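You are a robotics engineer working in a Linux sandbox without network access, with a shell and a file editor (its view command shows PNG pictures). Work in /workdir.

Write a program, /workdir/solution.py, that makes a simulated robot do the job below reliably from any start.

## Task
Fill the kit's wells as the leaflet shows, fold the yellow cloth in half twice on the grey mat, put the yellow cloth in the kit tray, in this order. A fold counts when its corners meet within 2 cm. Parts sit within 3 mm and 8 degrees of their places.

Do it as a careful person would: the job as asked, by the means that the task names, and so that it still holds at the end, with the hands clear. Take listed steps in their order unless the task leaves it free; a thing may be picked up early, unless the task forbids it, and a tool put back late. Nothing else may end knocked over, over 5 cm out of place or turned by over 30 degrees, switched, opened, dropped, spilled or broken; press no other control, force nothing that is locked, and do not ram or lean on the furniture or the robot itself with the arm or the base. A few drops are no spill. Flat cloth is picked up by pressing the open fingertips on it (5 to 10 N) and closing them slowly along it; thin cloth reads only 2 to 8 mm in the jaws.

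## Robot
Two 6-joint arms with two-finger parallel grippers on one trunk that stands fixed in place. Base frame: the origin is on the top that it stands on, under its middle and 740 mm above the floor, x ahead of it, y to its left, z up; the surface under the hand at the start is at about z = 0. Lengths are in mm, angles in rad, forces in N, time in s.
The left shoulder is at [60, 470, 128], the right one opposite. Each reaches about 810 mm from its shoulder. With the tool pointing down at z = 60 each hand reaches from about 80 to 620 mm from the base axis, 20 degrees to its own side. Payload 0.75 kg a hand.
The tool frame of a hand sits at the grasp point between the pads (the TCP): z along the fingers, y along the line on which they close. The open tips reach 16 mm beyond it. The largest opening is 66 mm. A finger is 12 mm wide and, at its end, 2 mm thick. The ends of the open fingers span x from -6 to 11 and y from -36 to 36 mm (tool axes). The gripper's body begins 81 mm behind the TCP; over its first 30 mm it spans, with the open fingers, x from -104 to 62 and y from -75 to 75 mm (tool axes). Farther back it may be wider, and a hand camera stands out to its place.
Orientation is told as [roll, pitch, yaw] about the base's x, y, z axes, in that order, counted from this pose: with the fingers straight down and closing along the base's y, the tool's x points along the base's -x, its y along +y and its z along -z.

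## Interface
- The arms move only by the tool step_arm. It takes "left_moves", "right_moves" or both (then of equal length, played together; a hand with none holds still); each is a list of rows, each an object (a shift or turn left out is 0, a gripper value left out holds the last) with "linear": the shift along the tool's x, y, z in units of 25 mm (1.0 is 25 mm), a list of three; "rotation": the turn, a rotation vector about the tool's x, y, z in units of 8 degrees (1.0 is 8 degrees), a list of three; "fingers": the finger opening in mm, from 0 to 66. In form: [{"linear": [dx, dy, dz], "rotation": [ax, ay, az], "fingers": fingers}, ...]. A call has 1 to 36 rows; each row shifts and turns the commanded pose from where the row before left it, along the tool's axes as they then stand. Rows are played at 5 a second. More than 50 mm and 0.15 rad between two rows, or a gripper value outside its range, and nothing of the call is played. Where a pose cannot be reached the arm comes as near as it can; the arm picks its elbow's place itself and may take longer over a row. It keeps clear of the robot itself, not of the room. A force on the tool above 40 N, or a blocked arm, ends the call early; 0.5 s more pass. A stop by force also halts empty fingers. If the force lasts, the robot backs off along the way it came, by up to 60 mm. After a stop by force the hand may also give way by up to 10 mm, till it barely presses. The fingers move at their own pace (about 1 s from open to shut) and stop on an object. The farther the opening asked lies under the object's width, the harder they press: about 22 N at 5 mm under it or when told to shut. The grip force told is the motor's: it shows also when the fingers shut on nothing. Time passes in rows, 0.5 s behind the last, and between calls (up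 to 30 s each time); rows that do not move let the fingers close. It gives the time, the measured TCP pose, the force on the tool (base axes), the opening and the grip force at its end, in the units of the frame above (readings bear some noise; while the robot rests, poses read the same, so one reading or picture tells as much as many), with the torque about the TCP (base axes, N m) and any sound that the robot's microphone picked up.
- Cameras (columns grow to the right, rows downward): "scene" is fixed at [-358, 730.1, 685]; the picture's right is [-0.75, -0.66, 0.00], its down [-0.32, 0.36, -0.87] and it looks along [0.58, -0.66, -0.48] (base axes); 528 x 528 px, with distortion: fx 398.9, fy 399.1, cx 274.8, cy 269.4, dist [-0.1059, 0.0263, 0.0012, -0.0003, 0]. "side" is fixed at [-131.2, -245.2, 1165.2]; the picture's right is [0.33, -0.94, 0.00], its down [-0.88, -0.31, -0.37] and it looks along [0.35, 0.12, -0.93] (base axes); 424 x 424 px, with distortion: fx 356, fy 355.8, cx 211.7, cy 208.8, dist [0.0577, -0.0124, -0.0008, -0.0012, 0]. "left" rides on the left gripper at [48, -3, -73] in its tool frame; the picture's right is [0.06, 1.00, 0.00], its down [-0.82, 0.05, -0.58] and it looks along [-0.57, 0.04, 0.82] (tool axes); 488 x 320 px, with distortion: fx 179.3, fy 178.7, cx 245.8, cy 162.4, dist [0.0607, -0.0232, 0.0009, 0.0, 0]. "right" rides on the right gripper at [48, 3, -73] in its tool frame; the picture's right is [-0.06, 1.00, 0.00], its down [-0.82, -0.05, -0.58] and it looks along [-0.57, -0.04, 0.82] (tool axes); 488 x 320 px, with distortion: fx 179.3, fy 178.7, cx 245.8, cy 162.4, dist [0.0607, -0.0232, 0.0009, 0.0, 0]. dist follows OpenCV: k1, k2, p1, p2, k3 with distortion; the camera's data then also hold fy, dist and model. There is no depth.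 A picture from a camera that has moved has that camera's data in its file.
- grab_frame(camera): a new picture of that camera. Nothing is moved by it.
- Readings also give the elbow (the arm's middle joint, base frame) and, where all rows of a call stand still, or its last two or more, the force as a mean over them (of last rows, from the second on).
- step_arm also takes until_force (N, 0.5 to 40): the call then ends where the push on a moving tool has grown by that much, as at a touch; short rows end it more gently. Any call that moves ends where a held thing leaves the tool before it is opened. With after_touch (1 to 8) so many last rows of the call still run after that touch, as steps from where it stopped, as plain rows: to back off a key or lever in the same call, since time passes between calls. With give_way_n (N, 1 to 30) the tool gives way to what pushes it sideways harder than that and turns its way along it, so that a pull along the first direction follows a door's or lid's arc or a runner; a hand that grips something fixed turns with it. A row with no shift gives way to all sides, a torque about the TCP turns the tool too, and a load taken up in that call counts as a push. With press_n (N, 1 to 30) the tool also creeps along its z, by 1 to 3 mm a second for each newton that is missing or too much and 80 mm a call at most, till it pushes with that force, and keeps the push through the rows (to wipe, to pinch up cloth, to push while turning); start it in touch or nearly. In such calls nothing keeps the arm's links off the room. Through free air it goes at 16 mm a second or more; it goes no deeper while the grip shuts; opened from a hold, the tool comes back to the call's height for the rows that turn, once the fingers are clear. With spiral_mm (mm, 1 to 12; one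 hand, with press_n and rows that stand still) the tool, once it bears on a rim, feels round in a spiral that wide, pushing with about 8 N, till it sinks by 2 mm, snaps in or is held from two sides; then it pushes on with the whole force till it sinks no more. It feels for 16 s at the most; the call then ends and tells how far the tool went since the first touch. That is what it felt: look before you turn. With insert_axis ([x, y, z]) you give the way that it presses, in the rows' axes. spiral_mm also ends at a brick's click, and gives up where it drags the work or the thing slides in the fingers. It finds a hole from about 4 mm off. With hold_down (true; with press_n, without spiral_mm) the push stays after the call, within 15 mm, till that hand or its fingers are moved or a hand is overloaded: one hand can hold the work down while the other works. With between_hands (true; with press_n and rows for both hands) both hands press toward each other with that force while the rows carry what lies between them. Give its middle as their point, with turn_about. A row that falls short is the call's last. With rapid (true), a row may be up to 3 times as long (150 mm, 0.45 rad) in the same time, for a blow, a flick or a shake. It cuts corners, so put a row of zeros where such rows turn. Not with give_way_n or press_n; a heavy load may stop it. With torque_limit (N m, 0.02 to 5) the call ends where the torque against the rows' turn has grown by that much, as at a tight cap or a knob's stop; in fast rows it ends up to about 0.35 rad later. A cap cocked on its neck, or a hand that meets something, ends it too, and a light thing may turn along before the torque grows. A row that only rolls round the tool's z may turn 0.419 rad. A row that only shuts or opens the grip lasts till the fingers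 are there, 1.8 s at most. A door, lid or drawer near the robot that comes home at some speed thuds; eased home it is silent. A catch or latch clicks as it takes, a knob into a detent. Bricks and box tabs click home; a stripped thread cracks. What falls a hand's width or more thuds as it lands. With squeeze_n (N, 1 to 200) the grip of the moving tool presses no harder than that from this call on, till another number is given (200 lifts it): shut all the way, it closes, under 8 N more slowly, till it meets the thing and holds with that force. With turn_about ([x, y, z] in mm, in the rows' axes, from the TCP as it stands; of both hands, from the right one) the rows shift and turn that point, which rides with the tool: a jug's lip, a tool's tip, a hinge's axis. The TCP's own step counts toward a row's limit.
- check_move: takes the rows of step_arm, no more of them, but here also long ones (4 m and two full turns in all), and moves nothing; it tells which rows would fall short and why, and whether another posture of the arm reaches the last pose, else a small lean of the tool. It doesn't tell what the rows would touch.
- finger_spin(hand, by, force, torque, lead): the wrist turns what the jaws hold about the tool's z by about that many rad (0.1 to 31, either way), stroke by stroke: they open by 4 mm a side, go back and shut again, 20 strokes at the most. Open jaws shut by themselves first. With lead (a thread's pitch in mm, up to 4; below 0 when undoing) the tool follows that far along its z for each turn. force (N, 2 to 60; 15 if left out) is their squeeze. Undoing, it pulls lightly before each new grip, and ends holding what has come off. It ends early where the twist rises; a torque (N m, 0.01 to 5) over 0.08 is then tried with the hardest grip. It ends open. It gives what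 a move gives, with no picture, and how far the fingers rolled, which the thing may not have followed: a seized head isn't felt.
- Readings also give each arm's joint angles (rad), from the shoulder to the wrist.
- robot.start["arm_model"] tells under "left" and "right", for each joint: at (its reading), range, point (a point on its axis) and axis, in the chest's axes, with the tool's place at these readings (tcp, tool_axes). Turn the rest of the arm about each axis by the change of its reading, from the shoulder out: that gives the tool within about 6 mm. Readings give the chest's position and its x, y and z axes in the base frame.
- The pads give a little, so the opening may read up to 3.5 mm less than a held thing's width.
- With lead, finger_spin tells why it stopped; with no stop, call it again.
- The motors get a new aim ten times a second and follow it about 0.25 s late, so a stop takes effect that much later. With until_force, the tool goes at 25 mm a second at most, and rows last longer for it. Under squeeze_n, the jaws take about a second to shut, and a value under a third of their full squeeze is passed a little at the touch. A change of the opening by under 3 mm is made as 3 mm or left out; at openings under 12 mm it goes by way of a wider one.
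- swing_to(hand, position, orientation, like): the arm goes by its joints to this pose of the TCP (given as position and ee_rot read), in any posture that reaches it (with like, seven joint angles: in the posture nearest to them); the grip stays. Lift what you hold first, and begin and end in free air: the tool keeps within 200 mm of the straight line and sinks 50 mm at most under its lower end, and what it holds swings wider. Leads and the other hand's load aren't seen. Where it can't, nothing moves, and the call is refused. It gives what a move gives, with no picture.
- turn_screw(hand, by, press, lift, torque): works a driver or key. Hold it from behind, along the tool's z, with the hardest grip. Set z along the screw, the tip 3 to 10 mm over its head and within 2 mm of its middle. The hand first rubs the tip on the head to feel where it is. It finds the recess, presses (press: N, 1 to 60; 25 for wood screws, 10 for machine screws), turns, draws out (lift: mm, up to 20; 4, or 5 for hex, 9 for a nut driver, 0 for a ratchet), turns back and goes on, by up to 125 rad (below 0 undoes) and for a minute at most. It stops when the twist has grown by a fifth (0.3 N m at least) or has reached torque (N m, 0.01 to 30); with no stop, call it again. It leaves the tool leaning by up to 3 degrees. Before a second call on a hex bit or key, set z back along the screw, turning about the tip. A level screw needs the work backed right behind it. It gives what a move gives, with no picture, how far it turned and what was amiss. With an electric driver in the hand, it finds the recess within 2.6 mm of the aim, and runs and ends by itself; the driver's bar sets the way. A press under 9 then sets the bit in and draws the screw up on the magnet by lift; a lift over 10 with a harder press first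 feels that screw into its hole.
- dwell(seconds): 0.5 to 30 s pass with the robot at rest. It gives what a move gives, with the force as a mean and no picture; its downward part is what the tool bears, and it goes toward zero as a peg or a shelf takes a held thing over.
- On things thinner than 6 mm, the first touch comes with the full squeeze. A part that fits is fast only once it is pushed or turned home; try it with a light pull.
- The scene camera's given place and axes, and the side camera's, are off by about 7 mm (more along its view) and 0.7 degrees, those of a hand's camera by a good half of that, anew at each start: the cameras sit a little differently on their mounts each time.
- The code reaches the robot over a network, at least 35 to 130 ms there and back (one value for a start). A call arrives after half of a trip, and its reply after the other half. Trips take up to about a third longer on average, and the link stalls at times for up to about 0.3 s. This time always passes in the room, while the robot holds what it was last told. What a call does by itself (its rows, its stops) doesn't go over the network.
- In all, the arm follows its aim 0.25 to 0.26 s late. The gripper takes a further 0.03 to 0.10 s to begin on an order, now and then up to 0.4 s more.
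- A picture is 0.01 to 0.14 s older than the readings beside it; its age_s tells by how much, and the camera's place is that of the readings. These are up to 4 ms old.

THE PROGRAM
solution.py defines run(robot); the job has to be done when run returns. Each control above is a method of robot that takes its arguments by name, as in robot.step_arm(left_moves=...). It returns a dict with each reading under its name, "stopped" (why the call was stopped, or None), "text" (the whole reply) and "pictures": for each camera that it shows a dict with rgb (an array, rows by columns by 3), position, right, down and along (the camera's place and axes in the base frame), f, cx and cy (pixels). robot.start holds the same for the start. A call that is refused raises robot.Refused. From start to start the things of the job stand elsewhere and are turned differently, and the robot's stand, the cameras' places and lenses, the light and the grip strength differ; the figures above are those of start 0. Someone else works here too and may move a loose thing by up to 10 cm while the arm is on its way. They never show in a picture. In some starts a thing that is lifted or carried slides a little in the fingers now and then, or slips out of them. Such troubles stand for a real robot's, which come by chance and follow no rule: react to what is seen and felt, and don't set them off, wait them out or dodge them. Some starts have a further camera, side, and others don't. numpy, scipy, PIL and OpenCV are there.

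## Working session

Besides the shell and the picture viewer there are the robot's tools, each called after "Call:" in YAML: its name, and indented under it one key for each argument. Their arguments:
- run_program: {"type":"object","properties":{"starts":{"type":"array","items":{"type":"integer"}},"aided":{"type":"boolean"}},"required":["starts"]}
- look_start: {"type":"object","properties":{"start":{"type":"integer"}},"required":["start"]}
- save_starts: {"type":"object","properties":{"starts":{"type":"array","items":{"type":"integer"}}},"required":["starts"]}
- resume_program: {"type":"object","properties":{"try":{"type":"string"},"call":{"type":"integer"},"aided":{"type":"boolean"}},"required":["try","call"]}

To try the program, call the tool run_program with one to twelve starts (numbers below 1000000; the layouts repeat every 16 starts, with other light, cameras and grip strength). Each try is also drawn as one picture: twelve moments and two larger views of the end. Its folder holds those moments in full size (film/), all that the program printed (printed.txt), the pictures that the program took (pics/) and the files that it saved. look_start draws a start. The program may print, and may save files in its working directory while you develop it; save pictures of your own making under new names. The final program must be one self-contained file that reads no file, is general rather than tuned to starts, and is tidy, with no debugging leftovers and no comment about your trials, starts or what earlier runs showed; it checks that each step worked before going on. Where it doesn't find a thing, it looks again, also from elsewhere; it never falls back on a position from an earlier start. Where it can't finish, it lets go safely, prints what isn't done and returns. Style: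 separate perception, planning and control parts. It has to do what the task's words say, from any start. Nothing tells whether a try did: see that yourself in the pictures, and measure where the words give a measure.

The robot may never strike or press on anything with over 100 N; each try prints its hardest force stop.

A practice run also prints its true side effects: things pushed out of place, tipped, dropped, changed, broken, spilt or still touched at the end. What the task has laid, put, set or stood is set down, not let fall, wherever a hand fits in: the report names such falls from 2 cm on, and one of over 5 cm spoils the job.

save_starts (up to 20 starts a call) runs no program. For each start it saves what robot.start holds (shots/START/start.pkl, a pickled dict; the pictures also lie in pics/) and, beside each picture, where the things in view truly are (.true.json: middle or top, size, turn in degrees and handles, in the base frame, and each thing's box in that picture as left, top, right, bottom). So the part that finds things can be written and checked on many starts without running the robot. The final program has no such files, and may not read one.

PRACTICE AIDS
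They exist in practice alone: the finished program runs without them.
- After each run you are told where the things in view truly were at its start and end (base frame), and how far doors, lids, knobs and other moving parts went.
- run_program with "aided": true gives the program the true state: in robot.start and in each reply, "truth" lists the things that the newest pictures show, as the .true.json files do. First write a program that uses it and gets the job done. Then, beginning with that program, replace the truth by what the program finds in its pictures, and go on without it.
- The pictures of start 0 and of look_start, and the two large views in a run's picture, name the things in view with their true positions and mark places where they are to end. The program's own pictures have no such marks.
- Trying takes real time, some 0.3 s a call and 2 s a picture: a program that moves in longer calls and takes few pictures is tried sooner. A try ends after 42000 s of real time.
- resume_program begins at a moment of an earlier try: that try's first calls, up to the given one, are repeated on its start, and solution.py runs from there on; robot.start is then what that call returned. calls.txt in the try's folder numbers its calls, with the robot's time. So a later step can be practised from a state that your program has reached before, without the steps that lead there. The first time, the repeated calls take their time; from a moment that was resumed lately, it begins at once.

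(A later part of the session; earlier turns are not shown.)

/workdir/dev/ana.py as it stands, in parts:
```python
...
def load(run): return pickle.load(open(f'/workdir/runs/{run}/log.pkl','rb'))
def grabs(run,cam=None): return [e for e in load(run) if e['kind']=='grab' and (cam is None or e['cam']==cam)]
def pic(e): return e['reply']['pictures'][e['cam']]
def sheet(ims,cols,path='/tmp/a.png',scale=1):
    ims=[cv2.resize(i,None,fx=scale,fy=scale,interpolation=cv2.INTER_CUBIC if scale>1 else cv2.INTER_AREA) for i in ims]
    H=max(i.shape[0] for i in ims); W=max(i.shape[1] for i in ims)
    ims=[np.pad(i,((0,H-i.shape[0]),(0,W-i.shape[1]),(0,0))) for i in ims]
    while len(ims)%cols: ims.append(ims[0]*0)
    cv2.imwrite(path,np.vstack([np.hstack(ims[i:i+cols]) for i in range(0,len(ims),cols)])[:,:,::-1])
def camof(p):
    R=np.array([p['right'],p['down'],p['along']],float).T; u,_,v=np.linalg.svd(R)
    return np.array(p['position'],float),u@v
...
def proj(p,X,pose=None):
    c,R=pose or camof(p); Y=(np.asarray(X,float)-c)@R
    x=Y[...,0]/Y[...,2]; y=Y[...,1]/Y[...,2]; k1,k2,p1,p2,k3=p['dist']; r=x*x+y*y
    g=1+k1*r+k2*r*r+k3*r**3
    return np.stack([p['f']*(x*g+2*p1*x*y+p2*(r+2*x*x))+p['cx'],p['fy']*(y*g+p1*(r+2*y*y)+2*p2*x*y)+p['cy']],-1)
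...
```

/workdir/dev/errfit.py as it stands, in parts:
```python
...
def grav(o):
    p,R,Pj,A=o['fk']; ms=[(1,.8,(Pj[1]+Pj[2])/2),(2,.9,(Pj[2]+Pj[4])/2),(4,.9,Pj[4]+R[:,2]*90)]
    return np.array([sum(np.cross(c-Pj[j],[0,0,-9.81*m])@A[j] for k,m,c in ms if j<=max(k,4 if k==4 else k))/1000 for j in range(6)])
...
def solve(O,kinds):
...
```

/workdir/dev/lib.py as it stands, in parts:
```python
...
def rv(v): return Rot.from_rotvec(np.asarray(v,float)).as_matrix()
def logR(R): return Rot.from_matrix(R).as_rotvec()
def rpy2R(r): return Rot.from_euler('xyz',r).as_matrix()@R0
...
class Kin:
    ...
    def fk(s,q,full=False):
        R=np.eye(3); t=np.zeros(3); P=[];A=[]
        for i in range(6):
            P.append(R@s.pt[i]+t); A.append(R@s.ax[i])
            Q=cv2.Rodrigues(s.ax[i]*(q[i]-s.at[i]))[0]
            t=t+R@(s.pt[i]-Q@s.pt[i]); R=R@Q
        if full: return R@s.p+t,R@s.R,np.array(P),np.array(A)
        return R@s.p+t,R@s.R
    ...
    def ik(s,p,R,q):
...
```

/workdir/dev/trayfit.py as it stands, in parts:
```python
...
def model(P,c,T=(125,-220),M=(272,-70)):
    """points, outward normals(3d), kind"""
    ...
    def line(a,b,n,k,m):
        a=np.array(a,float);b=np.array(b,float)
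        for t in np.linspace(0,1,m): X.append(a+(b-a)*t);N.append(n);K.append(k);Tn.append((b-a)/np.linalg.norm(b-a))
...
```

View /tmp/a.png

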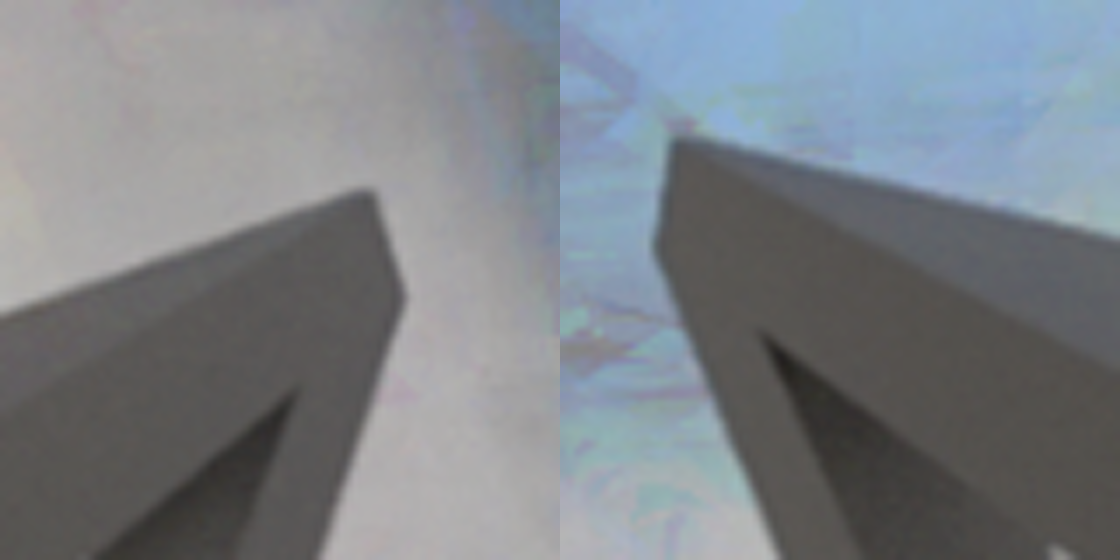

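```bash
cd /workdir; python3 -c "
from dev.ana import *
g=grabs('006_start6','left')
ims=[]
for e in g[:2]+g[3:5]:
    p=pic(e); st=e['state']; t=np.array(st['right_position']); R=rpy2R(st['right_ee_rot'])
    # rectify on the plane y=const through the right TCP
    xs=np.arange(-130,130,.6); zs=np.arange(230,-40,-.6); X=np.stack(np.meshgrid(xs,zs),-1); W=np.stack([t[0]+X[...,0],t[1]+0*X[...,0],t[2]+X[...,1]],-1)
    uv=proj(p,W).astype(np.float32); im=cv2.remap(p['rgb'],uv[...,0],uv[...,1],cv2.INTER_CUBIC); im=(255*(im/255.)**.6).astype(np.uint8)
    for v in range(-120,130,20): cv2.line(im,(int((v+130)/.6),440),(int((v+130)/.6),450),(255,0,0))
    for v in range(-20,230,20): cv2.line(im,(0,int((230-v)/.6)),(10 if v else 430,int((230-v)/.6)),(255,0,0))
    cv2.line(im,(int(130/.6),0),(int(130/.6),450),(255,0,0))
    ims.append(im); print(e['tag'],p['position']-t)
sheet(ims,4)
g=grabs('006_start6','right'); sheet([pic(e)['rgb'] for e in g],3,'/tmp/b.png',scale=.8)
"; cd dev; cat > fr.py <<'EOF'
from ana import *
from errfit import grav
np.set_printoptions(precision=1,suppress=True,linewidth=220)
for s in(6,11):
  for h in('right','left'):
    L=load(f'006_start{s}'); K=Kin(L[0]['reply']['arm_model'][h]); qp=None; rows=[]
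    for e in L[-31:]:
        if e['kind']!='step': continue
        r=e['reply']; q=np.array(r[h+'_joint angles'])[J]; qc,er=K.ik(*e['cmd'][h],q); qm,_=K.ik(np.array(r[h+'_position']),rpy2R(r[h+'_ee_rot']),q)
        if qp is not None: rows.append(((qc-qp)*1000,(qm-qc)*1000,grav(dict(fk=K.fk(q,True)))[1]))
        qp=qc
    d=np.array([r[0] for r in rows]); E=np.array([r[1] for r in rows]); G=np.array([r[2] for r in rows]); print(s,h)
    for j in range(6):
        best=None
        for dl in np.arange(1,16,.5):
            u=0;U=[]
            for x in d[:,j]: u=np.clip(u+x,-dl,dl); U.append(u)
            A=np.c_[np.ones(len(U)),G-5] if j==1 else np.ones((len(U),1)); y=E[:,j]+U; c=np.linalg.lstsq(A[2:],y[2:],rcond=None)[0]; rs=(y-A@c)[2:].std()
            if best is None or rs<best[0]: best=(rs,dl,c)
        print('  j',j,'sd',E[:,j].std().round(1),'->',round(best[0],1),'delta',best[1],'off',best[2])
EOF
python3 fr.py
```

```text
yaw0 [ -4.1 340.9  74.8]
yaw90 [ -4.1 340.2  75.9]
yaw180g20 [ -3.7 339.8  78.6]
yaw90g20 [ -2.6 340.1  79.3]
6 right
  j 0 sd 5.2 -> 2.0 delta 5.5 off [1.1]
  j 1 sd 7.8 -> 2.2 delta 9.5 off [14.7  2.8]
  j 2 sd 8.2 -> 1.9 delta 9.5 off [7.5]
  j 3 sd 1.1 -> 1.0 delta 1.0 off [-1.]
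  j 4 sd 1.9 -> 1.9 delta 1.0 off [1.]
  j 5 sd 5.6 -> 1.7 delta 6.0 off [0.7]
6 left
  j 0 sd 4.8 -> 1.8 delta 5.0 off [-0.4]
  j 1 sd 7.8 -> 2.0 delta 8.5 off [11.   1.8]
  j 2 sd 7.8 -> 1.8 delta 8.5 off [11.8]
  j 3 sd 0.9 -> 0.9 delta 1.0 off [-0.4]
  j 4 sd 2.3 -> 1.6 delta 1.5 off [-1.]
  j 5 sd 4.2 -> 1.5 delta 4.5 off [-0.1]
11 right
  j 0 sd 4.7 -> 2.4 delta 4.0 off [1.2]
  j 1 sd 8.2 -> 3.7 delta 9.0 off [13.8  1.9]
  j 2 sd 7.9 -> 2.7 delta 9.0 off [8.3]
  j 3 sd 0.6 -> 0.6 delta 1.0 off [0.1]
  j 4 sd 1.8 -> 1.7 delta 1.0 off [-2.3]
  j 5 sd 5.7 -> 2.3 delta 5.5 off [-0.1]
11 left
  j 0 sd 5.3 -> 2.0 delta 5.5 off [-2.]
  j 1 sd 8.0 -> 2.3 delta 8.5 off [10.7  1.6]
  j 2 sd 8.1 -> 3.2 delta 8.0 off [12.4]
  j 3 sd 0.7 -> 0.7 delta 1.0 off [1.5]
  j 4 sd 3.3 -> 2.5 delta 2.0 off [-0.7]
  j 5 sd 5.5 -> 1.7 delta 6.0 off [-2.7]
```

View /tmp/a.png

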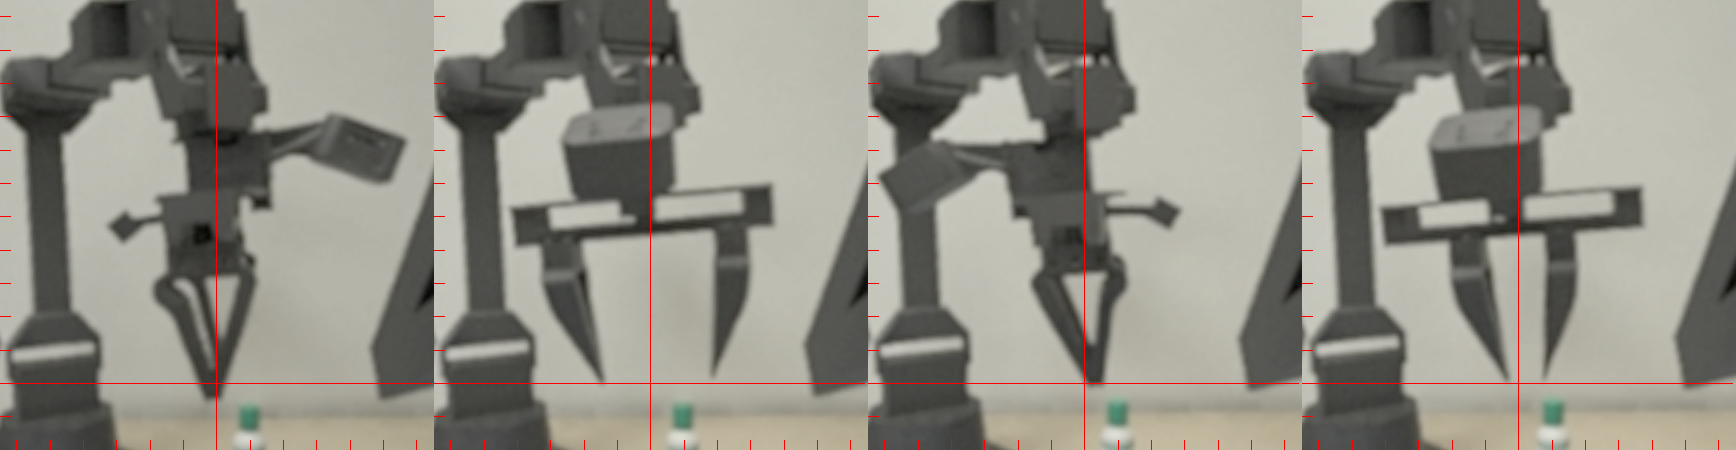

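View /tmp/b.png

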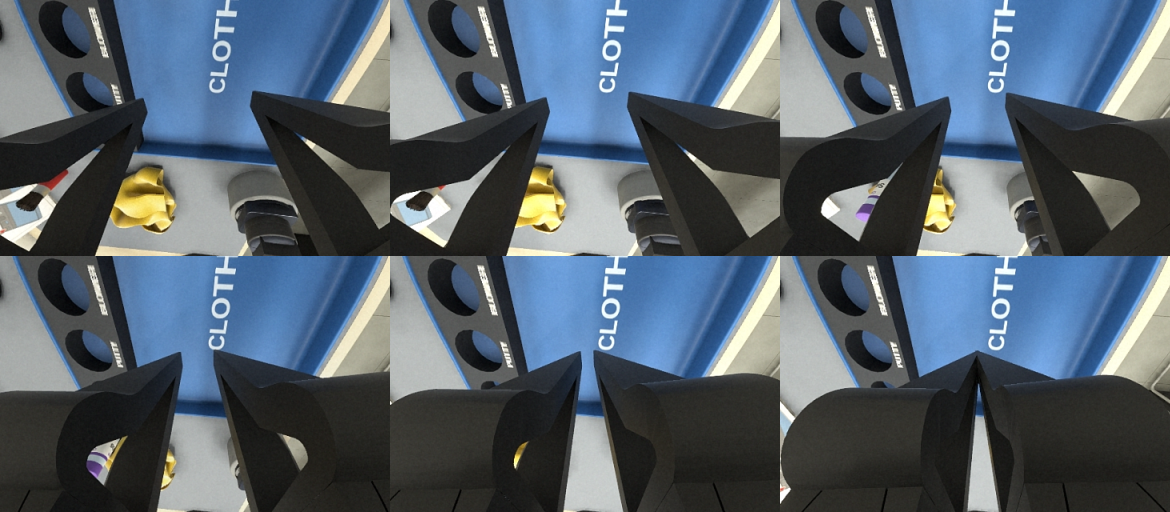

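```bash
cd /workdir
cd dev; cat > fingerfit.py <<'EOF'
from ana import *
from scipy.ndimage import map_coordinates
from scipy.optimize import least_squares
np.set_printoptions(precision=2,suppress=True,linewidth=200)
def lines(v):
    xa,xb,xc,yc,xd,yd,ya=v; L=[]
    for s in(1,-1):
        A=np.array([xa,33*s,16]);B=np.array([xb,33*s,16]);C=np.array([xc,yc*s,-30]);D=np.array([xd,yd*s,-10]);A2=np.array([xa,ya*s,16])
        for a,b,t,o in((A,B,np.linspace(.2,.8,6),[0,0,1]),(B,C,np.linspace(.08,.9,12),[-1,0,0]),(A2,D,np.linspace(.1,.9,12),[1,s,0])):
            for u in t: L.append((a+(b-a)*u,(b-a)/np.linalg.norm(b-a),o))
    return [np.array(x,float) for x in zip(*L)]
v=np.array([8,-4,-17,35,17,46,34.]); D=[]
for f in sorted(glob.glob('../shots/*/start.pkl')):
    d=pickle.load(open(f,'rb'))
    for h in('left','right'):
        p=d['pictures'][h]; c,R=camof(p); t=np.array(d[h+'_position']); T=rpy2R(d[h+'_ee_rot'])
        D.append(dict(p=p,h=h,pose=(T.T@(c-t),T.T@R),x=np.zeros(6),g=np.log(p['rgb'].astype(np.float32).mean(2)+40),gap=d[h+'_finger_gap']))
for h in('left','right'): print(h,np.mean([d['pose'][0] for d in D if d['h']==h],0),np.std([d['pose'][0] for d in D if d['h']==h],0),np.std([d['pose'][1] for d in D if d['h']==h],0).max())
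ps=lambda d,x:(d['pose'][0]+x[:3],rv(x[3:]/200)@d['pose'][1])
def meas(d,rng):
    X,T,N=lines(v); p=d['p']; pose=ps(d,d['x']); uv=proj(p,X,pose); t=proj(p,X+T*.1,pose)-uv; n=np.c_[-t[:,1],t[:,0]]; n/=np.linalg.norm(n,axis=1)[:,None]
    n*=np.sign(((proj(p,X+N*.1,pose)-uv)*n).sum(1))[:,None]; s=np.arange(-rng,rng+.01,.25)
    im=d['p']['rgb'].astype(np.float32).mean(2)
    f=lambda o:map_coordinates(im,(uv[:,None]+(s[None,:,None]+o)*n[:,None])[...,::-1].transpose(2,0,1),order=1,mode='nearest')
    g=(f(.75)-f(-.75))*(f(-2.5)<85); j=g.argmax(1); w=np.clip(g-g.max(1)[:,None]*.5,0,None)*(abs(s-s[j][:,None])<1.6)+1e-9
    d['q']=uv+n*((w@s)/w.sum(1))[:,None]; d['n']=n; d['ok']=(g.max(1)>15)&(j>0)&(j<len(s)-1)
def res(d,x,X): return ((proj(d['p'],X,ps(d,x))-d['q'])*d['n']).sum(1)*d['ok']
SD=np.array([4,4,4,1.4,1.4,1.4])
for rng in(22,12,6,3,3,2):
    X=lines(v)[0]; A=np.zeros((7,7)); B=np.zeros(7)
    for d in D:
        meas(d,rng); sc=max(.3,rng/8)
        for it in range(6):
            r=res(d,d['x'],X); w=1/np.sqrt(1+(r/sc)**2)/sc
            Jp=np.array([(res(d,d['x']+e*.01,X)-r)/.01 for e in np.eye(6)]).T*w[:,None]
            d['x']=d['x']-np.linalg.solve(Jp.T@Jp+np.diag(1/SD**2),Jp.T@(r*w)+d['x']/SD**2)
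        r=res(d,d['x'],X); d['e']=np.median(abs(r[d['ok']]))
        Jm=np.array([(res(d,d['x'],lines(v+e*.01)[0])-r)/.01 for e in np.eye(7)]).T*w[:,None]
        H=np.linalg.inv(Jp.T@Jp+np.diag(1/SD**2)); A+=Jm.T@Jm-Jm.T@Jp@H@Jp.T@Jm; B+=Jm.T@(r*w)-Jm.T@Jp@H@(Jp.T@(r*w)+d['x']/SD**2)
    v=v-np.linalg.solve(A+np.eye(7)*.01,B); x=np.array([d['x'] for d in D])
    print(rng,v,'med err',np.median([d['e'] for d in D]).round(2),np.max([d['e'] for d in D]).round(2),'mean',x.mean(0),'sd',x.std(0))
print(np.abs(x).max(0))
EOF
python3 fingerfit.py
```

```text
left [ 47.67  -2.86 -73.02] [0.6  0.53 0.13] 0.0010551203766869278
right [ 47.73   2.88 -72.72] [0.44 0.33 0.33] 0.000968379683194016
22 [  6.98  -1.39 -19.7   38.22  10.9   81.25  52.58] med err 1.57 2.06 mean [-1.41  0.13  4.13 -0.12  0.01  0.2 ] sd [2.79 2.18 2.91 0.25 0.21 0.69]
12 [  7.39  -1.34 -14.39  35.73   2.58 112.07  39.65] med err 0.53 1.64 mean [ 0.18  0.18  2.14 -0.01  0.44  0.12] sd [2.95 2.5  3.57 0.38 0.28 0.66]
6 [  7.93  -1.36 -17.08  37.13   0.09 117.79  33.68] med err 0.27 1.51 mean [0.09 0.17 1.07 0.   0.47 0.11] sd [2.88 2.39 3.35 0.66 0.56 0.66]
3 [ 10.9   -1.33 -17.25  37.21  -0.55 117.31  19.17] med err 0.1 0.47 mean [ 0.02  0.14  0.73 -0.05  0.16  0.06] sd [2.93 2.43 3.52 0.94 0.63 0.82]
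3 [ 14.6   -1.3  -17.16  37.18   1.46 104.26   3.3 ] med err 0.1 0.51 mean [ 0.02  0.15  0.46 -0.02 -0.01  0.08] sd [2.94 2.37 3.61 0.97 0.66 0.76]
2 [ 14.29  -1.27 -17.48  37.35   5.53  83.88   6.49] med err 0.08 0.28 mean [ 0.03  0.14  0.28 -0.01 -0.11  0.04] sd [2.95 2.36 3.69 0.92 0.7  0.75]
[ 7.67  6.17 10.12  2.25  1.59  1.96]
```

```bash
cd /workdir/dev; sed -i 's/np.linalg.solve(A+np.eye(7)\*.01,B)/np.linalg.solve(A+np.diag([.01,.01,.01,.01,1e9,.01,1e9]),B)/; s/v=np.array(\[8,-4,-17,35,17,46,34.\])/v=np.array([8.5,-1.3,-17.3,37.3,19,48,34.5])/' fingerfit.py; python3 fingerfit.py | tail -3; python3 -c "
from ana import *
np.set_printoptions(precision=2,suppress=True,linewidth=200)
g=grabs('004_start2','right'); A=[]
for e in g:
    c,R=camof(pic(e)); t=np.array(e['state']['right_position']); T=rpy2R(e['state']['right_ee_rot']); A.append(np.r_[T.T@(c-t),np.degrees(logR(T.T@R))])
print(np.mean(A,0),np.std(A,0)); print(np.array(A)[:6])
"
```

```text
3 [ 13.15   3.22 -10.8   36.21  19.    43.46  34.5 ] med err 0.07 0.16 mean [ 4.05  0.05 -0.58 -0.02  0.02 -0.03] sd [2.89 2.2  4.06 0.93 0.83 1.  ]
2 [ 13.25   3.32 -10.92  36.32  19.    43.78  34.5 ] med err 0.07 0.12 mean [ 4.18  0.04 -0.61 -0.03  0.11 -0.05] sd [2.88 2.15 4.08 0.99 0.91 0.97]
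[10.87  6.27 10.3   2.69  2.38  3.03]
[ 47.42   2.8  -72.87 -26.91 -28.49  90.19] [0.29 0.21 0.2  0.05 0.06 0.05]
[[ 47.37   2.99 -72.52 -26.85 -28.45  90.15]
 [ 47.41   2.84 -72.89 -26.88 -28.42  90.23]
 [ 47.32   3.02 -73.2  -26.9  -28.52  90.22]
 [ 47.68   2.89 -72.77 -26.94 -28.48  90.2 ]
 [ 47.16   2.87 -72.93 -26.84 -28.45  90.21]
 [ 47.22   2.44 -73.03 -26.92 -28.38  90.18]]
```

```bash
mkdir -p /workdir/src; cd /workdir/src; cat > 10_geometry.py <<'EOF'
"""Fill the cleaning kit's wells, fold the yellow cloth twice and lay it in the kit tray.

The file has five parts: geometry and the known shapes, perception, planning, control, and the job
that ties them together.  Lengths are in mm, angles in rad unless a name says otherwise.
"""
import itertools
from dataclasses import dataclass, field

import cv2
import numpy as np
from scipy.ndimage import map_coordinates
from scipy.spatial.transform import Rotation

# ======================================================================================
# Geometry and known shapes
# ======================================================================================

X, Y, Z = np.eye(3)
DEG = np.pi / 180
POINTING_DOWN = np.diag([-1.0, 1.0, -1.0])


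class Unfinished(Exception):
    """A step of the job could not be done."""


def rotation(vector):
    return cv2.Rodrigues(np.asarray(vector, float))[0]


def rotation_vector(matrix):
    return Rotation.from_matrix(matrix).as_rotvec()


def norm(vectors):
    return np.linalg.norm(vectors, axis=-1)


def unit(vectors):
    vectors = np.asarray(vectors, float)
    return vectors / np.maximum(norm(vectors), 1e-9)[..., None]


def wrap(angle):
    return (angle + np.pi) % (2 * np.pi) - np.pi


def heading(angle):
    """Level unit vectors at these angles from the x axis."""
    return np.stack([np.cos(angle), np.sin(angle), np.zeros_like(angle, float)], -1)


def bearing(vector):
    return np.arctan2(vector[1], vector[0])


def at_height(point, z):
    return np.array([point[0], point[1], z], float)


def grid(*axes):
    return np.array(list(itertools.product(*axes)), float)


class Pose:
    """A rigid placement; calling it maps points from its own frame to the outer one."""

    def __init__(self, p=(0, 0, 0), R=np.eye(3)):
        self.p, self.R = np.array(p, float), np.array(R, float)

    def __call__(self, points):
        return np.asarray(points, float) @ self.R.T + self.p

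    def __mul__(self, other):
        return Pose(self(other.p), self.R @ other.R)

    def inverse(self):
        return Pose(-self.R.T @ self.p, self.R.T)

    def shifted(self, shift):
        return Pose(self.p + shift, self.R)

    def nudged(self, twist):
        """Shifted by twist[:3] and turned about its own origin by twist[3:]."""
        return Pose(self.p + twist[:3], rotation(twist[3:]) @ self.R)

    @property
    def yaw(self):
        return bearing(self.R[:, 0])


def placed(x, y, yaw):
    """The pose of a thing that stands on the table."""
    return Pose([x, y, 0], rotation(yaw * Z))


def tool_pose(position, yaw, pitch=0.0, roll=0.0):
    """A tool pose; with no pitch and roll the fingers point down, and the camera looks along yaw."""
    return Pose(position, Rotation.from_euler("xyz", [roll, pitch, yaw]).as_matrix() @ POINTING_DOWN)


def robust_fit(residuals, start, prior, spread, scale, rounds=5):
    """Gauss-Newton fit that plays down residuals beyond scale; prior and spread hold each unknown."""
    x = np.array(start, float)
    for _ in range(rounds):
        r = residuals(x)
        jacobian = np.array([residuals(x + step) - r for step in np.diag(spread * 1e-3)]).T * 1e3
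        weight = 1 / (scale ** 2 + r ** 2) / 4
        hessian = jacobian.T @ (jacobian * weight[:, None]) + np.eye(len(x))
        x = x - spread * np.linalg.solve(hessian, jacobian.T @ (weight * r) + (x - prior) / spread)
    return x


class Arm:
    """Kinematics of one arm, and the errors by which its true pose differs from the one read.

    The errors are six joint offsets, two bends under the arm's weight, the shift and tilt of its
    foot and the shift and turn of the hand's camera.
    """

    ERROR_SPREAD = np.r_[np.array([1.5, 1, 1, 3, 2, 3, 0.5, 0.5]) * DEG, 3, 3, 2, 0.2 * DEG, 0.2 * DEG,
                         4, 4, 4, np.full(3, 0.4 * DEG)]

    def __init__(self, model, chest):
        joints = [0, 1, 3, 4, 5, 6]
        shoulder, elbow, wrist = np.array(model["point"])[[1, 3, 5]]
        self.shoulder = shoulder + chest
        self.upper, self.fore = norm(elbow - shoulder), norm(wrist - elbow)
        self.hand = norm(model["tcp"] - wrist)
        outward = np.cross(model["axis"][1], Z)
        self.bend = np.arctan2((elbow - shoulder) @ outward, (elbow - shoulder)[2]) - model["at"][1]
        self.limits = np.array(model["range"])[joints]
        self.errors = np.zeros(len(self.ERROR_SPREAD))
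        self.mount = None

    def elbow_and_wrist(self, q):
        outward = heading(q[0])
        upper, fore = q[1] + self.bend, q[1] + q[2]
        elbow = self.shoulder + self.upper * (np.sin(upper) * outward + np.cos(upper) * Z)
        return elbow, elbow + self.fore * (np.sin(fore) * outward + np.cos(fore) * Z)

    def read_pose(self, q):
        """The tool pose that the robot tells at these joint angles."""
        R = (rotation(q[0] * Z) @ rotation((q[1] + q[2]) * Y)
             @ rotation(q[3] * Z) @ rotation(q[4] * Y) @ rotation(q[5] * Z))
        return Pose(self.elbow_and_wrist(q)[1] + self.hand * R[:, 2], R)

    def read_joints(self, pose):
        """Inverse of read_pose, elbow up and wrist bent down; the arm is stretched if too short."""
        wrist = pose.p - self.hand * pose.R[:, 2] - self.shoulder
        reach = norm(wrist)
        cosines = np.array([self.upper ** 2 + reach ** 2 - self.fore ** 2, self.fore ** 2 + reach ** 2 - self.upper ** 2])
        raised, lowered = np.arccos(np.clip(cosines / (2 * reach * np.array([self.upper, self.fore])), -1, 1))
        waist, slope = bearing(wrist), np.arccos(wrist[2] / reach)
        shoulder, fore = slope - raised - self.bend, slope + lowered
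        W = (rotation(waist * Z) @ rotation(fore * Y)).T @ pose.R
        return np.array([waist, shoulder, fore - shoulder, np.arctan2(W[1, 2], W[0, 2]),
                         np.arccos(np.clip(W[2, 2], -1, 1)), np.arctan2(W[2, 1], -W[2, 0])])

    def levers(self, q):
        """How far the arm's weight hangs out from the shoulder and from the elbow, about 0 to 1."""
        fore = np.sin(q[1] + q[2])
        return np.array([0.6 * np.sin(q[1] + self.bend) + 0.4 * fore, fore])

    def joint_errors(self, q, errors):
        return errors[:6] + np.r_[0, errors[6:8] * (self.levers(q) - [0.5, 0.9]), 0, 0, 0]

    def foot_error(self, errors):
        tilt = rotation([errors[11], errors[12], 0])
        return Pose(errors[8:11] + self.shoulder - tilt @ self.shoulder, tilt)

    def true_pose(self, q, errors=None):
        errors = self.errors if errors is None else errors
        return self.foot_error(errors) * self.read_pose(q + self.joint_errors(q, errors))

    def true_mount(self, errors=None):
        """The hand camera's pose in the tool frame."""
        return self.mount.nudged((self.errors if errors is None else errors)[13:])

    def joints(self, pose):
        """The joint readings at which the tool truly has this pose."""
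        q = self.read_joints(self.foot_error(self.errors).inverse() * pose)
        return q - self.joint_errors(q, self.errors)

    def margin(self, q):
        """The least angle left to a joint's end, a stretched elbow or a straight wrist."""
        return min((q - self.limits[:, 0]).min(), (self.limits[:, 1] - q).min(),
                   q[2] - self.bend - 0.2, q[4] - 0.2, 2.0 - abs(q[3]))


# A finger's cross-sections in the tool frame: z, least x, greatest x, thickness beyond the opening.
FINGER_SECTIONS = [(16, -1, 9, 2), (-10, -10, 17, 12), (-40, -20, 34, 24), (-70, -20, 30, 24)]
TIP = np.array([4.0, 0.0, 16.0])
FULL_GAP = 66.0

TRAY_RIM = np.array([134.3, 128.0, 30.0])
TRAY_FOOT = np.array([130.3, 123.5, 0.0])
TRAY_FLOOR = 4.0
FOAM_FRONT, FOAM_TOP = 66.6, 27.5
WELLS_X = 101.4
MAT_HALF = np.array([305.0, 455.0, 0.0])
LEAFLET_HALF = np.array([96.5, 210.0, 0.0])
LEAFLET_HEIGHT = 265.0
CLOTH_SIDE = 300.0


def finger_points(gap, side):
    return np.array([[x, side * (gap / 2 + y), z] for z, low, high, thick in FINGER_SECTIONS
                     for x in (low, high) for y in (0, thick)], float)
EOF
cat > 20_parts.py <<'EOF'


@dataclass(eq=False)
class Part:
    """A round part of the kit and its well."""
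    name: str
    well_y: float
    well_radius: float


# In the order of the leaflet's steps.
PARTS = [Part("swab tube", -57.7, 13.73), Part("air blower", -9.6, 19.85), Part("dust brush", -99.5, 11.16),
         Part("spray bottle", 98.7, 17.28), Part("putty jar", 45.5, 22.95)]
EOF
cat > 30_views.py <<'EOF'


# ======================================================================================
# Perception: pictures
# ======================================================================================

class View:
    """A picture with its lens and the best known pose of its camera."""

    def __init__(self, picture):
        self.rgb = np.asarray(picture["rgb"], np.float32)
        self.focal = np.array([picture["f"], picture.get("fy", picture["f"])], float)
        self.centre = np.array([picture["cx"], picture["cy"]], float)
        self.distortion = np.array(picture.get("dist", np.zeros(5)), float)
        axes = Rotation.from_matrix(np.array([picture["right"], picture["down"], picture["along"]]).T)
        self.pose = self.read_pose = Pose(picture["position"], axes.as_matrix())
        self.hidden = np.zeros(self.rgb.shape[:2], np.uint8)
        self.hand = self.joints = self.gap = None
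        self._colours = {}

    def project(self, points, pose=None):
        """Pixels of points; those behind the camera land far outside the picture."""
        local = (pose or self.pose).inverse()(points)
        depth = np.maximum(local[..., 2], 1e-3)
        x, y = local[..., 0] / depth, local[..., 1] / depth
        k1, k2, p1, p2, k3 = self.distortion
        bx, by = np.clip(x, -2, 2), np.clip(y, -2, 2)
        r2 = np.minimum(x * x + y * y, 3.2)
        gain = 1 + r2 * (k1 + r2 * (k2 + r2 * k3))
        return self.centre + self.focal * np.stack([x * gain + 2 * p1 * bx * by + p2 * (r2 + 2 * bx * bx),
                                                    y * gain + p1 * (r2 + 2 * by * by) + 2 * p2 * bx * by], -1)

    def rays(self, pixels):
        scaled = (np.asarray(pixels, float).reshape(-1, 1, 2) - self.centre) / self.focal
        flat = cv2.undistortPoints(scaled, np.eye(3), self.distortion)[:, 0]
        return unit(np.c_[flat, np.ones(len(flat))] @ self.pose.R.T)

    def hide(self, points, pose=None, border=3):
        """Marks the outline of a convex thing as hiding what lies behind it."""
        pixels = np.clip(self.project(points, pose), -3000, 3000).astype(np.int32)
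        hull = cv2.convexHull(pixels)
        cv2.fillConvexPoly(self.hidden, hull, 1)
        cv2.polylines(self.hidden, [hull], True, 1, 2 * border)

    def hide_fingers(self, mount, border=3):
        for side in (1, -1):
            self.hide(finger_points(self.gap, side), mount, border)

    def lookup(self, image, pixels):
        """The image's values at these pixels, and whether each is in the picture and not hidden."""
        height, width = self.hidden.shape
        u, v = np.rint(np.clip(pixels[..., 0], 0, width - 1)).astype(int), np.rint(np.clip(pixels[..., 1], 0, height - 1)).astype(int)
        seen = (u > 0) & (u < width - 1) & (v > 0) & (v < height - 1) & (self.hidden[v, u] == 0)
        return image[v, u], seen

    @property
    def balanced(self):
        """The picture with its colour cast and brightness taken out, the grey mat being 1."""
        if "balanced" not in self._colours:
            colours, seen = self.lookup(self.rgb, self.project(grid(range(0, 440, 15), range(-500, 380, 15), [0])))
            grey = seen & (np.ptp(colours, axis=1) < 0.25 * colours.max(1)) & (colours.mean(1) > 70)
            mat = np.median(colours[grey], 0) if grey.sum() > 20 else np.array([135, 135, 145])
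            self._colours["balanced"] = (self.rgb / mat).astype(np.float32)
        return self._colours["balanced"]

    def colour(self, name):
        """A map from -1 to 1 of how much each pixel is of the named colour; "not blue" and such work too."""
        if name.startswith("not "):
            return -self.colour(name[4:])
        if name not in self._colours:
            r, g, b = np.moveaxis(cv2.GaussianBlur(self.balanced, (0, 0), 0.7), -1, 0)
            light = (r + g + b) / 3
            tests = COLOURS[name](r / (light + 0.1), g / (light + 0.1), b / (light + 0.1), light)
            self._colours[name] = np.clip(np.min(tests, 0) / 0.08, -1, 1).astype(np.float32)
        return self._colours[name]


# Each colour is a list of tests that must be positive, on the shares of r, g and b and on the lightness.
COLOURS = {
    "blue": lambda r, g, b, light: [b - r - 0.33, g - r - 0.08, light - 0.3],
    "wood": lambda r, g, b, light: [r - b - 0.22, 0.7 - (r - b), light - 0.75],
    "mat": lambda r, g, b, light: [0.16 - abs(r - b), 0.16 - abs(g - b), light - 0.62, 1.28 - light],
    "white": lambda r, g, b, light: [0.3 - abs(r - b), light - 1.28],
    "dark": lambda r, g, b, light: [0.3 - abs(r - b), 0.58 - light],
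    "yellow": lambda r, g, b, light: [g - b - 0.45, 0.42 - (r - g), r - g + 0.1],
    "orange": lambda r, g, b, light: [r - g - 0.45, g - b - 0.15],
    "red": lambda r, g, b, light: [r - g - 0.55, 0.2 - (g - b)],
    "green": lambda r, g, b, light: [g - r - 0.35, g - b - 0.05],
    "purple": lambda r, g, b, light: [b - g - 0.28, r - g - 0.05],
}


def likeness(view, template, place):
    """How well a view agrees with a template, a list of (colour, points), for each of many places.

    place maps the template's points to an array of places by points by 3.
    """
    total = 0
    for colour, points in template:
        values, seen = view.lookup(view.colour(colour), view.project(place(points)))
        total = total + (values * seen).sum(-1)
    return total


def likeness_on_table(views, template, places):
    """The same summed over views, for places given as rows of x, y and yaw."""
    forward = heading(places[:, 2])[:, None]
    left, origin = np.cross(Z, forward), (places * [1, 1, 0])[:, None]
    spread = {id(p): origin + p[:, :1] * forward + p[:, 1:2] * left + p[:, 2:] * Z for _, p in template}
    return sum(likeness(view, template, lambda points: spread[id(points)]) for view in views)


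def search_table(views, template, xs, ys, yaws):
    """The best place of a template on a grid, then on a finer grid round it."""
    places = grid(xs, ys, yaws)
    best = places[likeness_on_table(views, template, places).argmax()]
    steps = [axis[1] - axis[0] if len(axis) > 1 else 0 for axis in (xs, ys, yaws)]
    places = best + grid(*[np.linspace(-step, step, 9 if step else 1) for step in steps])
    scores = likeness_on_table(views, template, places)
    return placed(*places[scores >= scores.max() - 0.02 * abs(scores.max())].mean(0))


@dataclass
class Edge:
    """Points on an edge of a thing, each with the edge's direction and a direction out of the thing."""
    points: np.ndarray
    along: np.ndarray
    outward: np.ndarray

    @staticmethod
    def line(start, end, outward, count):
        points = np.linspace(start, end, count)
        return Edge(points, np.tile(unit(points[-1] - points[0]), (count, 1)), np.tile(outward, (count, 1)))

    @staticmethod
    def circle(centre, radius, angles):
        outward = heading(angles)
        return Edge(centre + radius * outward, np.cross(Z, outward), outward)

    @staticmethod
    def joined(edges):
        return Edge(*(np.concatenate([getattr(e, name) for e in edges]) for name in ("points", "along", "outward")))


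@dataclass
class Sighting:
    """Where a view shows the points of an edge; only the offset across the edge is known."""
    points: np.ndarray
    pixels: np.ndarray
    across: np.ndarray

    def misses(self, view, camera):
        """Offsets in pixels, were the camera at this pose in the edge's own frame."""
        return ((view.project(self.points, camera) - self.pixels) * self.across).sum(1)

    @staticmethod
    def joined(sightings):
        return Sighting(*(np.concatenate([getattr(s, name) for s in sightings]) for name in ("points", "pixels", "across")))


def sight(view, camera, edge, image, reach, least_step, use_hidden=False):
    """Finds, within reach pixels of each point of an edge, where the image falls most steeply outward.

    In an image with several channels any change of colour counts.
    """
    pixels = view.project(edge.points, camera)
    seen = view.lookup(view.hidden, pixels)[1] | use_hidden
    edge, pixels = Edge(edge.points[seen], edge.along[seen], edge.outward[seen]), pixels[seen]
    along = unit(view.project(edge.points + 0.1 * edge.along, camera) - pixels)
    across = along[:, ::-1] * [-1, 1]
    across *= np.sign(((view.project(edge.points + 0.1 * edge.outward, camera) - pixels) * across).sum(1))[:, None]
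    offsets = np.arange(-reach - 0.75, reach + 0.76, 0.25)
    spots = (pixels[:, None, None] + offsets[:, None, None] * across[:, None, None]
             + np.array([-1, 0, 1])[:, None] * along[:, None, None])
    profile = np.stack([map_coordinates(channel, [spots[..., 1], spots[..., 0]], order=1, mode="nearest").mean(2)
                        for channel in np.moveaxis(np.atleast_3d(image), -1, 0)], -1)
    step, offsets = profile[:, :-6] - profile[:, 6:], offsets[3:-3]
    step = step[..., 0] if image.ndim == 2 else norm(step)
    peak, height = step.argmax(1), step.max(1)
    weight = np.maximum(step - height[:, None] / 2, 0) * (abs(offsets - offsets[peak, None]) < 1.6) + 1e-9
    found = pixels + across * (weight @ offsets / weight.sum(1))[:, None]
    good = (height > least_step) & (peak > 0) & (peak < len(offsets) - 1) & (view.lookup(view.hidden, found)[1] | use_hidden)
    return Sighting(edge.points[good], found[good], across[good])
EOF
cat > 35_scene.py <<'EOF'


# ======================================================================================
# Perception: tray, mat and leaflet, and the arms' calibration on them
# ======================================================================================

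def outline(half, count):
    """Points round a level rectangle of these half sides, at the height half[2]."""
    run = np.linspace(-0.85, 0.85, count)
    return np.concatenate([grid([-1, 1], run, [1]), grid(run, [-1, 1], [1])]) * half


TRAY_TEMPLATE = [("blue", np.r_[grid(np.linspace(-120, 50, 4), [-112, -60, 60, 112], [15]), grid([-120, 50], [-20, 20], [15])]),
                 ("dark", grid([78, 124], np.linspace(-112, 112, 6), [FOAM_TOP])),
                 ("not blue", outline(TRAY_RIM + [16, 16, -15], 5))]
MAT_TEMPLATE = [("not wood", outline(MAT_HALF - [12, 12, 0], 12)), ("wood", outline(MAT_HALF + [12, 12, 0], 12))]


def leaflet_face(up, across):
    """Points in the plane of the leaflet's front, by share of its height and by y."""
    spots = grid(up, across)
    return np.c_[LEAFLET_HALF[0] * (spots[:, 0] - 1), spots[:, 1], LEAFLET_HEIGHT * spots[:, 0]]


LEAFLET_TEMPLATE = [("white", np.r_[leaflet_face([0.03, 0.86], np.linspace(-200, 200, 9)),
                                    leaflet_face(np.linspace(0.1, 0.8, 6), [-204, 204])]),
                    ("not white", np.r_[grid([-LEAFLET_HALF[0] - 9], np.linspace(-200, 200, 12), [0]),
                                        leaflet_face(np.linspace(0.03, 0.3, 5), [-222, 222])])]


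def tray_edges(eye):
    """The tray's edges that show from a point in its frame: those out of blue, and those out of black."""
    blue, black = [], []
    for axis, run in ((X, 112 * Y), (Y, 116 * X)):
        for outward in (axis, -axis):
            beyond = eye @ outward - TRAY_RIM @ axis
            if abs(beyond - 10) > 30:
                size = TRAY_RIM if beyond < 0 else TRAY_FOOT
                middle = (outward + Z) * size
                blue.append(Edge.line(middle - run, middle + run, outward, 24))
    middle = np.array([FOAM_FRONT, 0, FOAM_TOP if eye[0] > FOAM_FRONT else TRAY_FLOOR])
    blue.append(Edge.line(middle - 100 * Y, middle + 100 * Y, X, 24))
    angles = np.linspace(0, 2 * np.pi, 20, endpoint=False)
    for part in PARTS:
        centre = np.array([WELLS_X, part.well_y, FOAM_TOP])
        rim = centre + part.well_radius * heading(angles)
        on_floor = rim + (rim - eye) * (FOAM_TOP - TRAY_FLOOR) / (eye[2] - FOAM_TOP)
        beyond = norm((on_floor - centre)[:, :2]) - part.well_radius
        blue.append(Edge.circle(centre, part.well_radius, angles[beyond < -2.5]))
        black.append(Edge.circle(centre, part.well_radius, angles[beyond > 3.5]))
    return Edge.joined(blue), Edge.joined(black)


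def sight_tray(view, camera, reach):
    blue, black = tray_edges(camera.p)
    return Sighting.joined([sight(view, camera, blue, view.rgb[..., 2] - view.rgb[..., 0], reach, 12),
                            sight(view, camera, black, -view.rgb.mean(2), min(reach, 3), 6)])


def sight_mat(view, camera, reach):
    edges = [Edge.line(outward * MAT_HALF - 0.95 * run * MAT_HALF, outward * MAT_HALF + 0.95 * run * MAT_HALF, outward, 40)
             for outward, run in ((X, Y), (-X, Y), (Y, X), (-Y, X))]
    return sight(view, camera, Edge.joined(edges), view.rgb[..., 2] - view.rgb[..., 0], reach, 14)


def finger_edges(gap):
    edges = []
    for side in (1, -1):
        near, far, back, outer, flank = np.array([[9.1, 0, 16], [-0.9, 0, 16], [-15.1, 3.3, -30], [9.1, 1.5, 16], [14.8, 10.8, -10]]) * [1, side, 1] + side * gap / 2 * Y
        for start, end, outward, count in ((near, far, Z, 6), (far, back, -X, 12), (outer, flank, X + side * Y, 12)):
            edges.append(Edge.line(start + 0.15 * (end - start), end - 0.15 * (end - start), outward, count))
    return Edge.joined(edges)


def sight_fingers(views, mount):
    """The open fingers' outline in the median of a hand's views, where all else is blurred away."""
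    view, grey = views[0], np.median([v.rgb.mean(2) for v in views], 0)
    edge = finger_edges(view.gap)
    shifts = grid(*[range(-12, 13)] * 3)
    inside, outside = (view.lookup(np.minimum(grey, 110), view.project(edge.points + sign * 1.5 * edge.outward - shifts[:, None], mount))[0]
                       for sign in (-1, 1))
    twist, spread = np.r_[shifts[(outside - inside).sum(1).argmax()], 0, 0, 0], Arm.ERROR_SPREAD[13:]
    for reach in (5, 2.5):
        found = sight(view, mount.nudged(twist), edge, -grey, reach, 12, use_hidden=True)
        twist = robust_fit(lambda x: found.misses(view, mount.nudged(x)), twist, 0, spread, reach / 10)
    return found, twist


@dataclass
class Scene:
    """What is known of the things on the table."""
    tray: Pose = None
    mat: Pose = None
    leaflet: Pose = None
    parts: dict = field(default_factory=dict)


def turned_onto_landmarks(view, scene):
    """The view's pose, turned by up to some degrees so that tray and mat lie where it shows them."""
    template = ([(colour, scene.tray(points)) for colour, points in TRAY_TEMPLATE]
                + [(colour, scene.mat(points)) for colour, points in MAT_TEMPLATE])
    turns = grid(*[np.arange(-7, 7.1, 1) * DEG] * 3)
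    matrices = Rotation.from_rotvec(turns).as_matrix()
    scores = likeness(view, template, lambda points: (points - view.pose.p) @ matrices + view.pose.p)
    scores = scores - 0.15 * (norm(turns) / DEG) ** 2
    return view.pose.nudged(np.r_[0, 0, 0, turns[scores > scores.max() - 1.5].mean(0)])


def calibrate(arms, views):
    """Finds tray and mat in the hands' views, and the arms' errors with which all views agree.

    Sets each arm's errors and each view's pose, and gives the scene and the typical miss in pixels.
    """
    fingers = {}
    for hand, arm in arms.items():
        own = [view for view in views if view.hand == hand]
        found, arm.errors[13:] = sight_fingers(own, arm.mount)
        fingers[hand] = own[0], found
        for view in own:
            view.hide_fingers(arm.true_mount())
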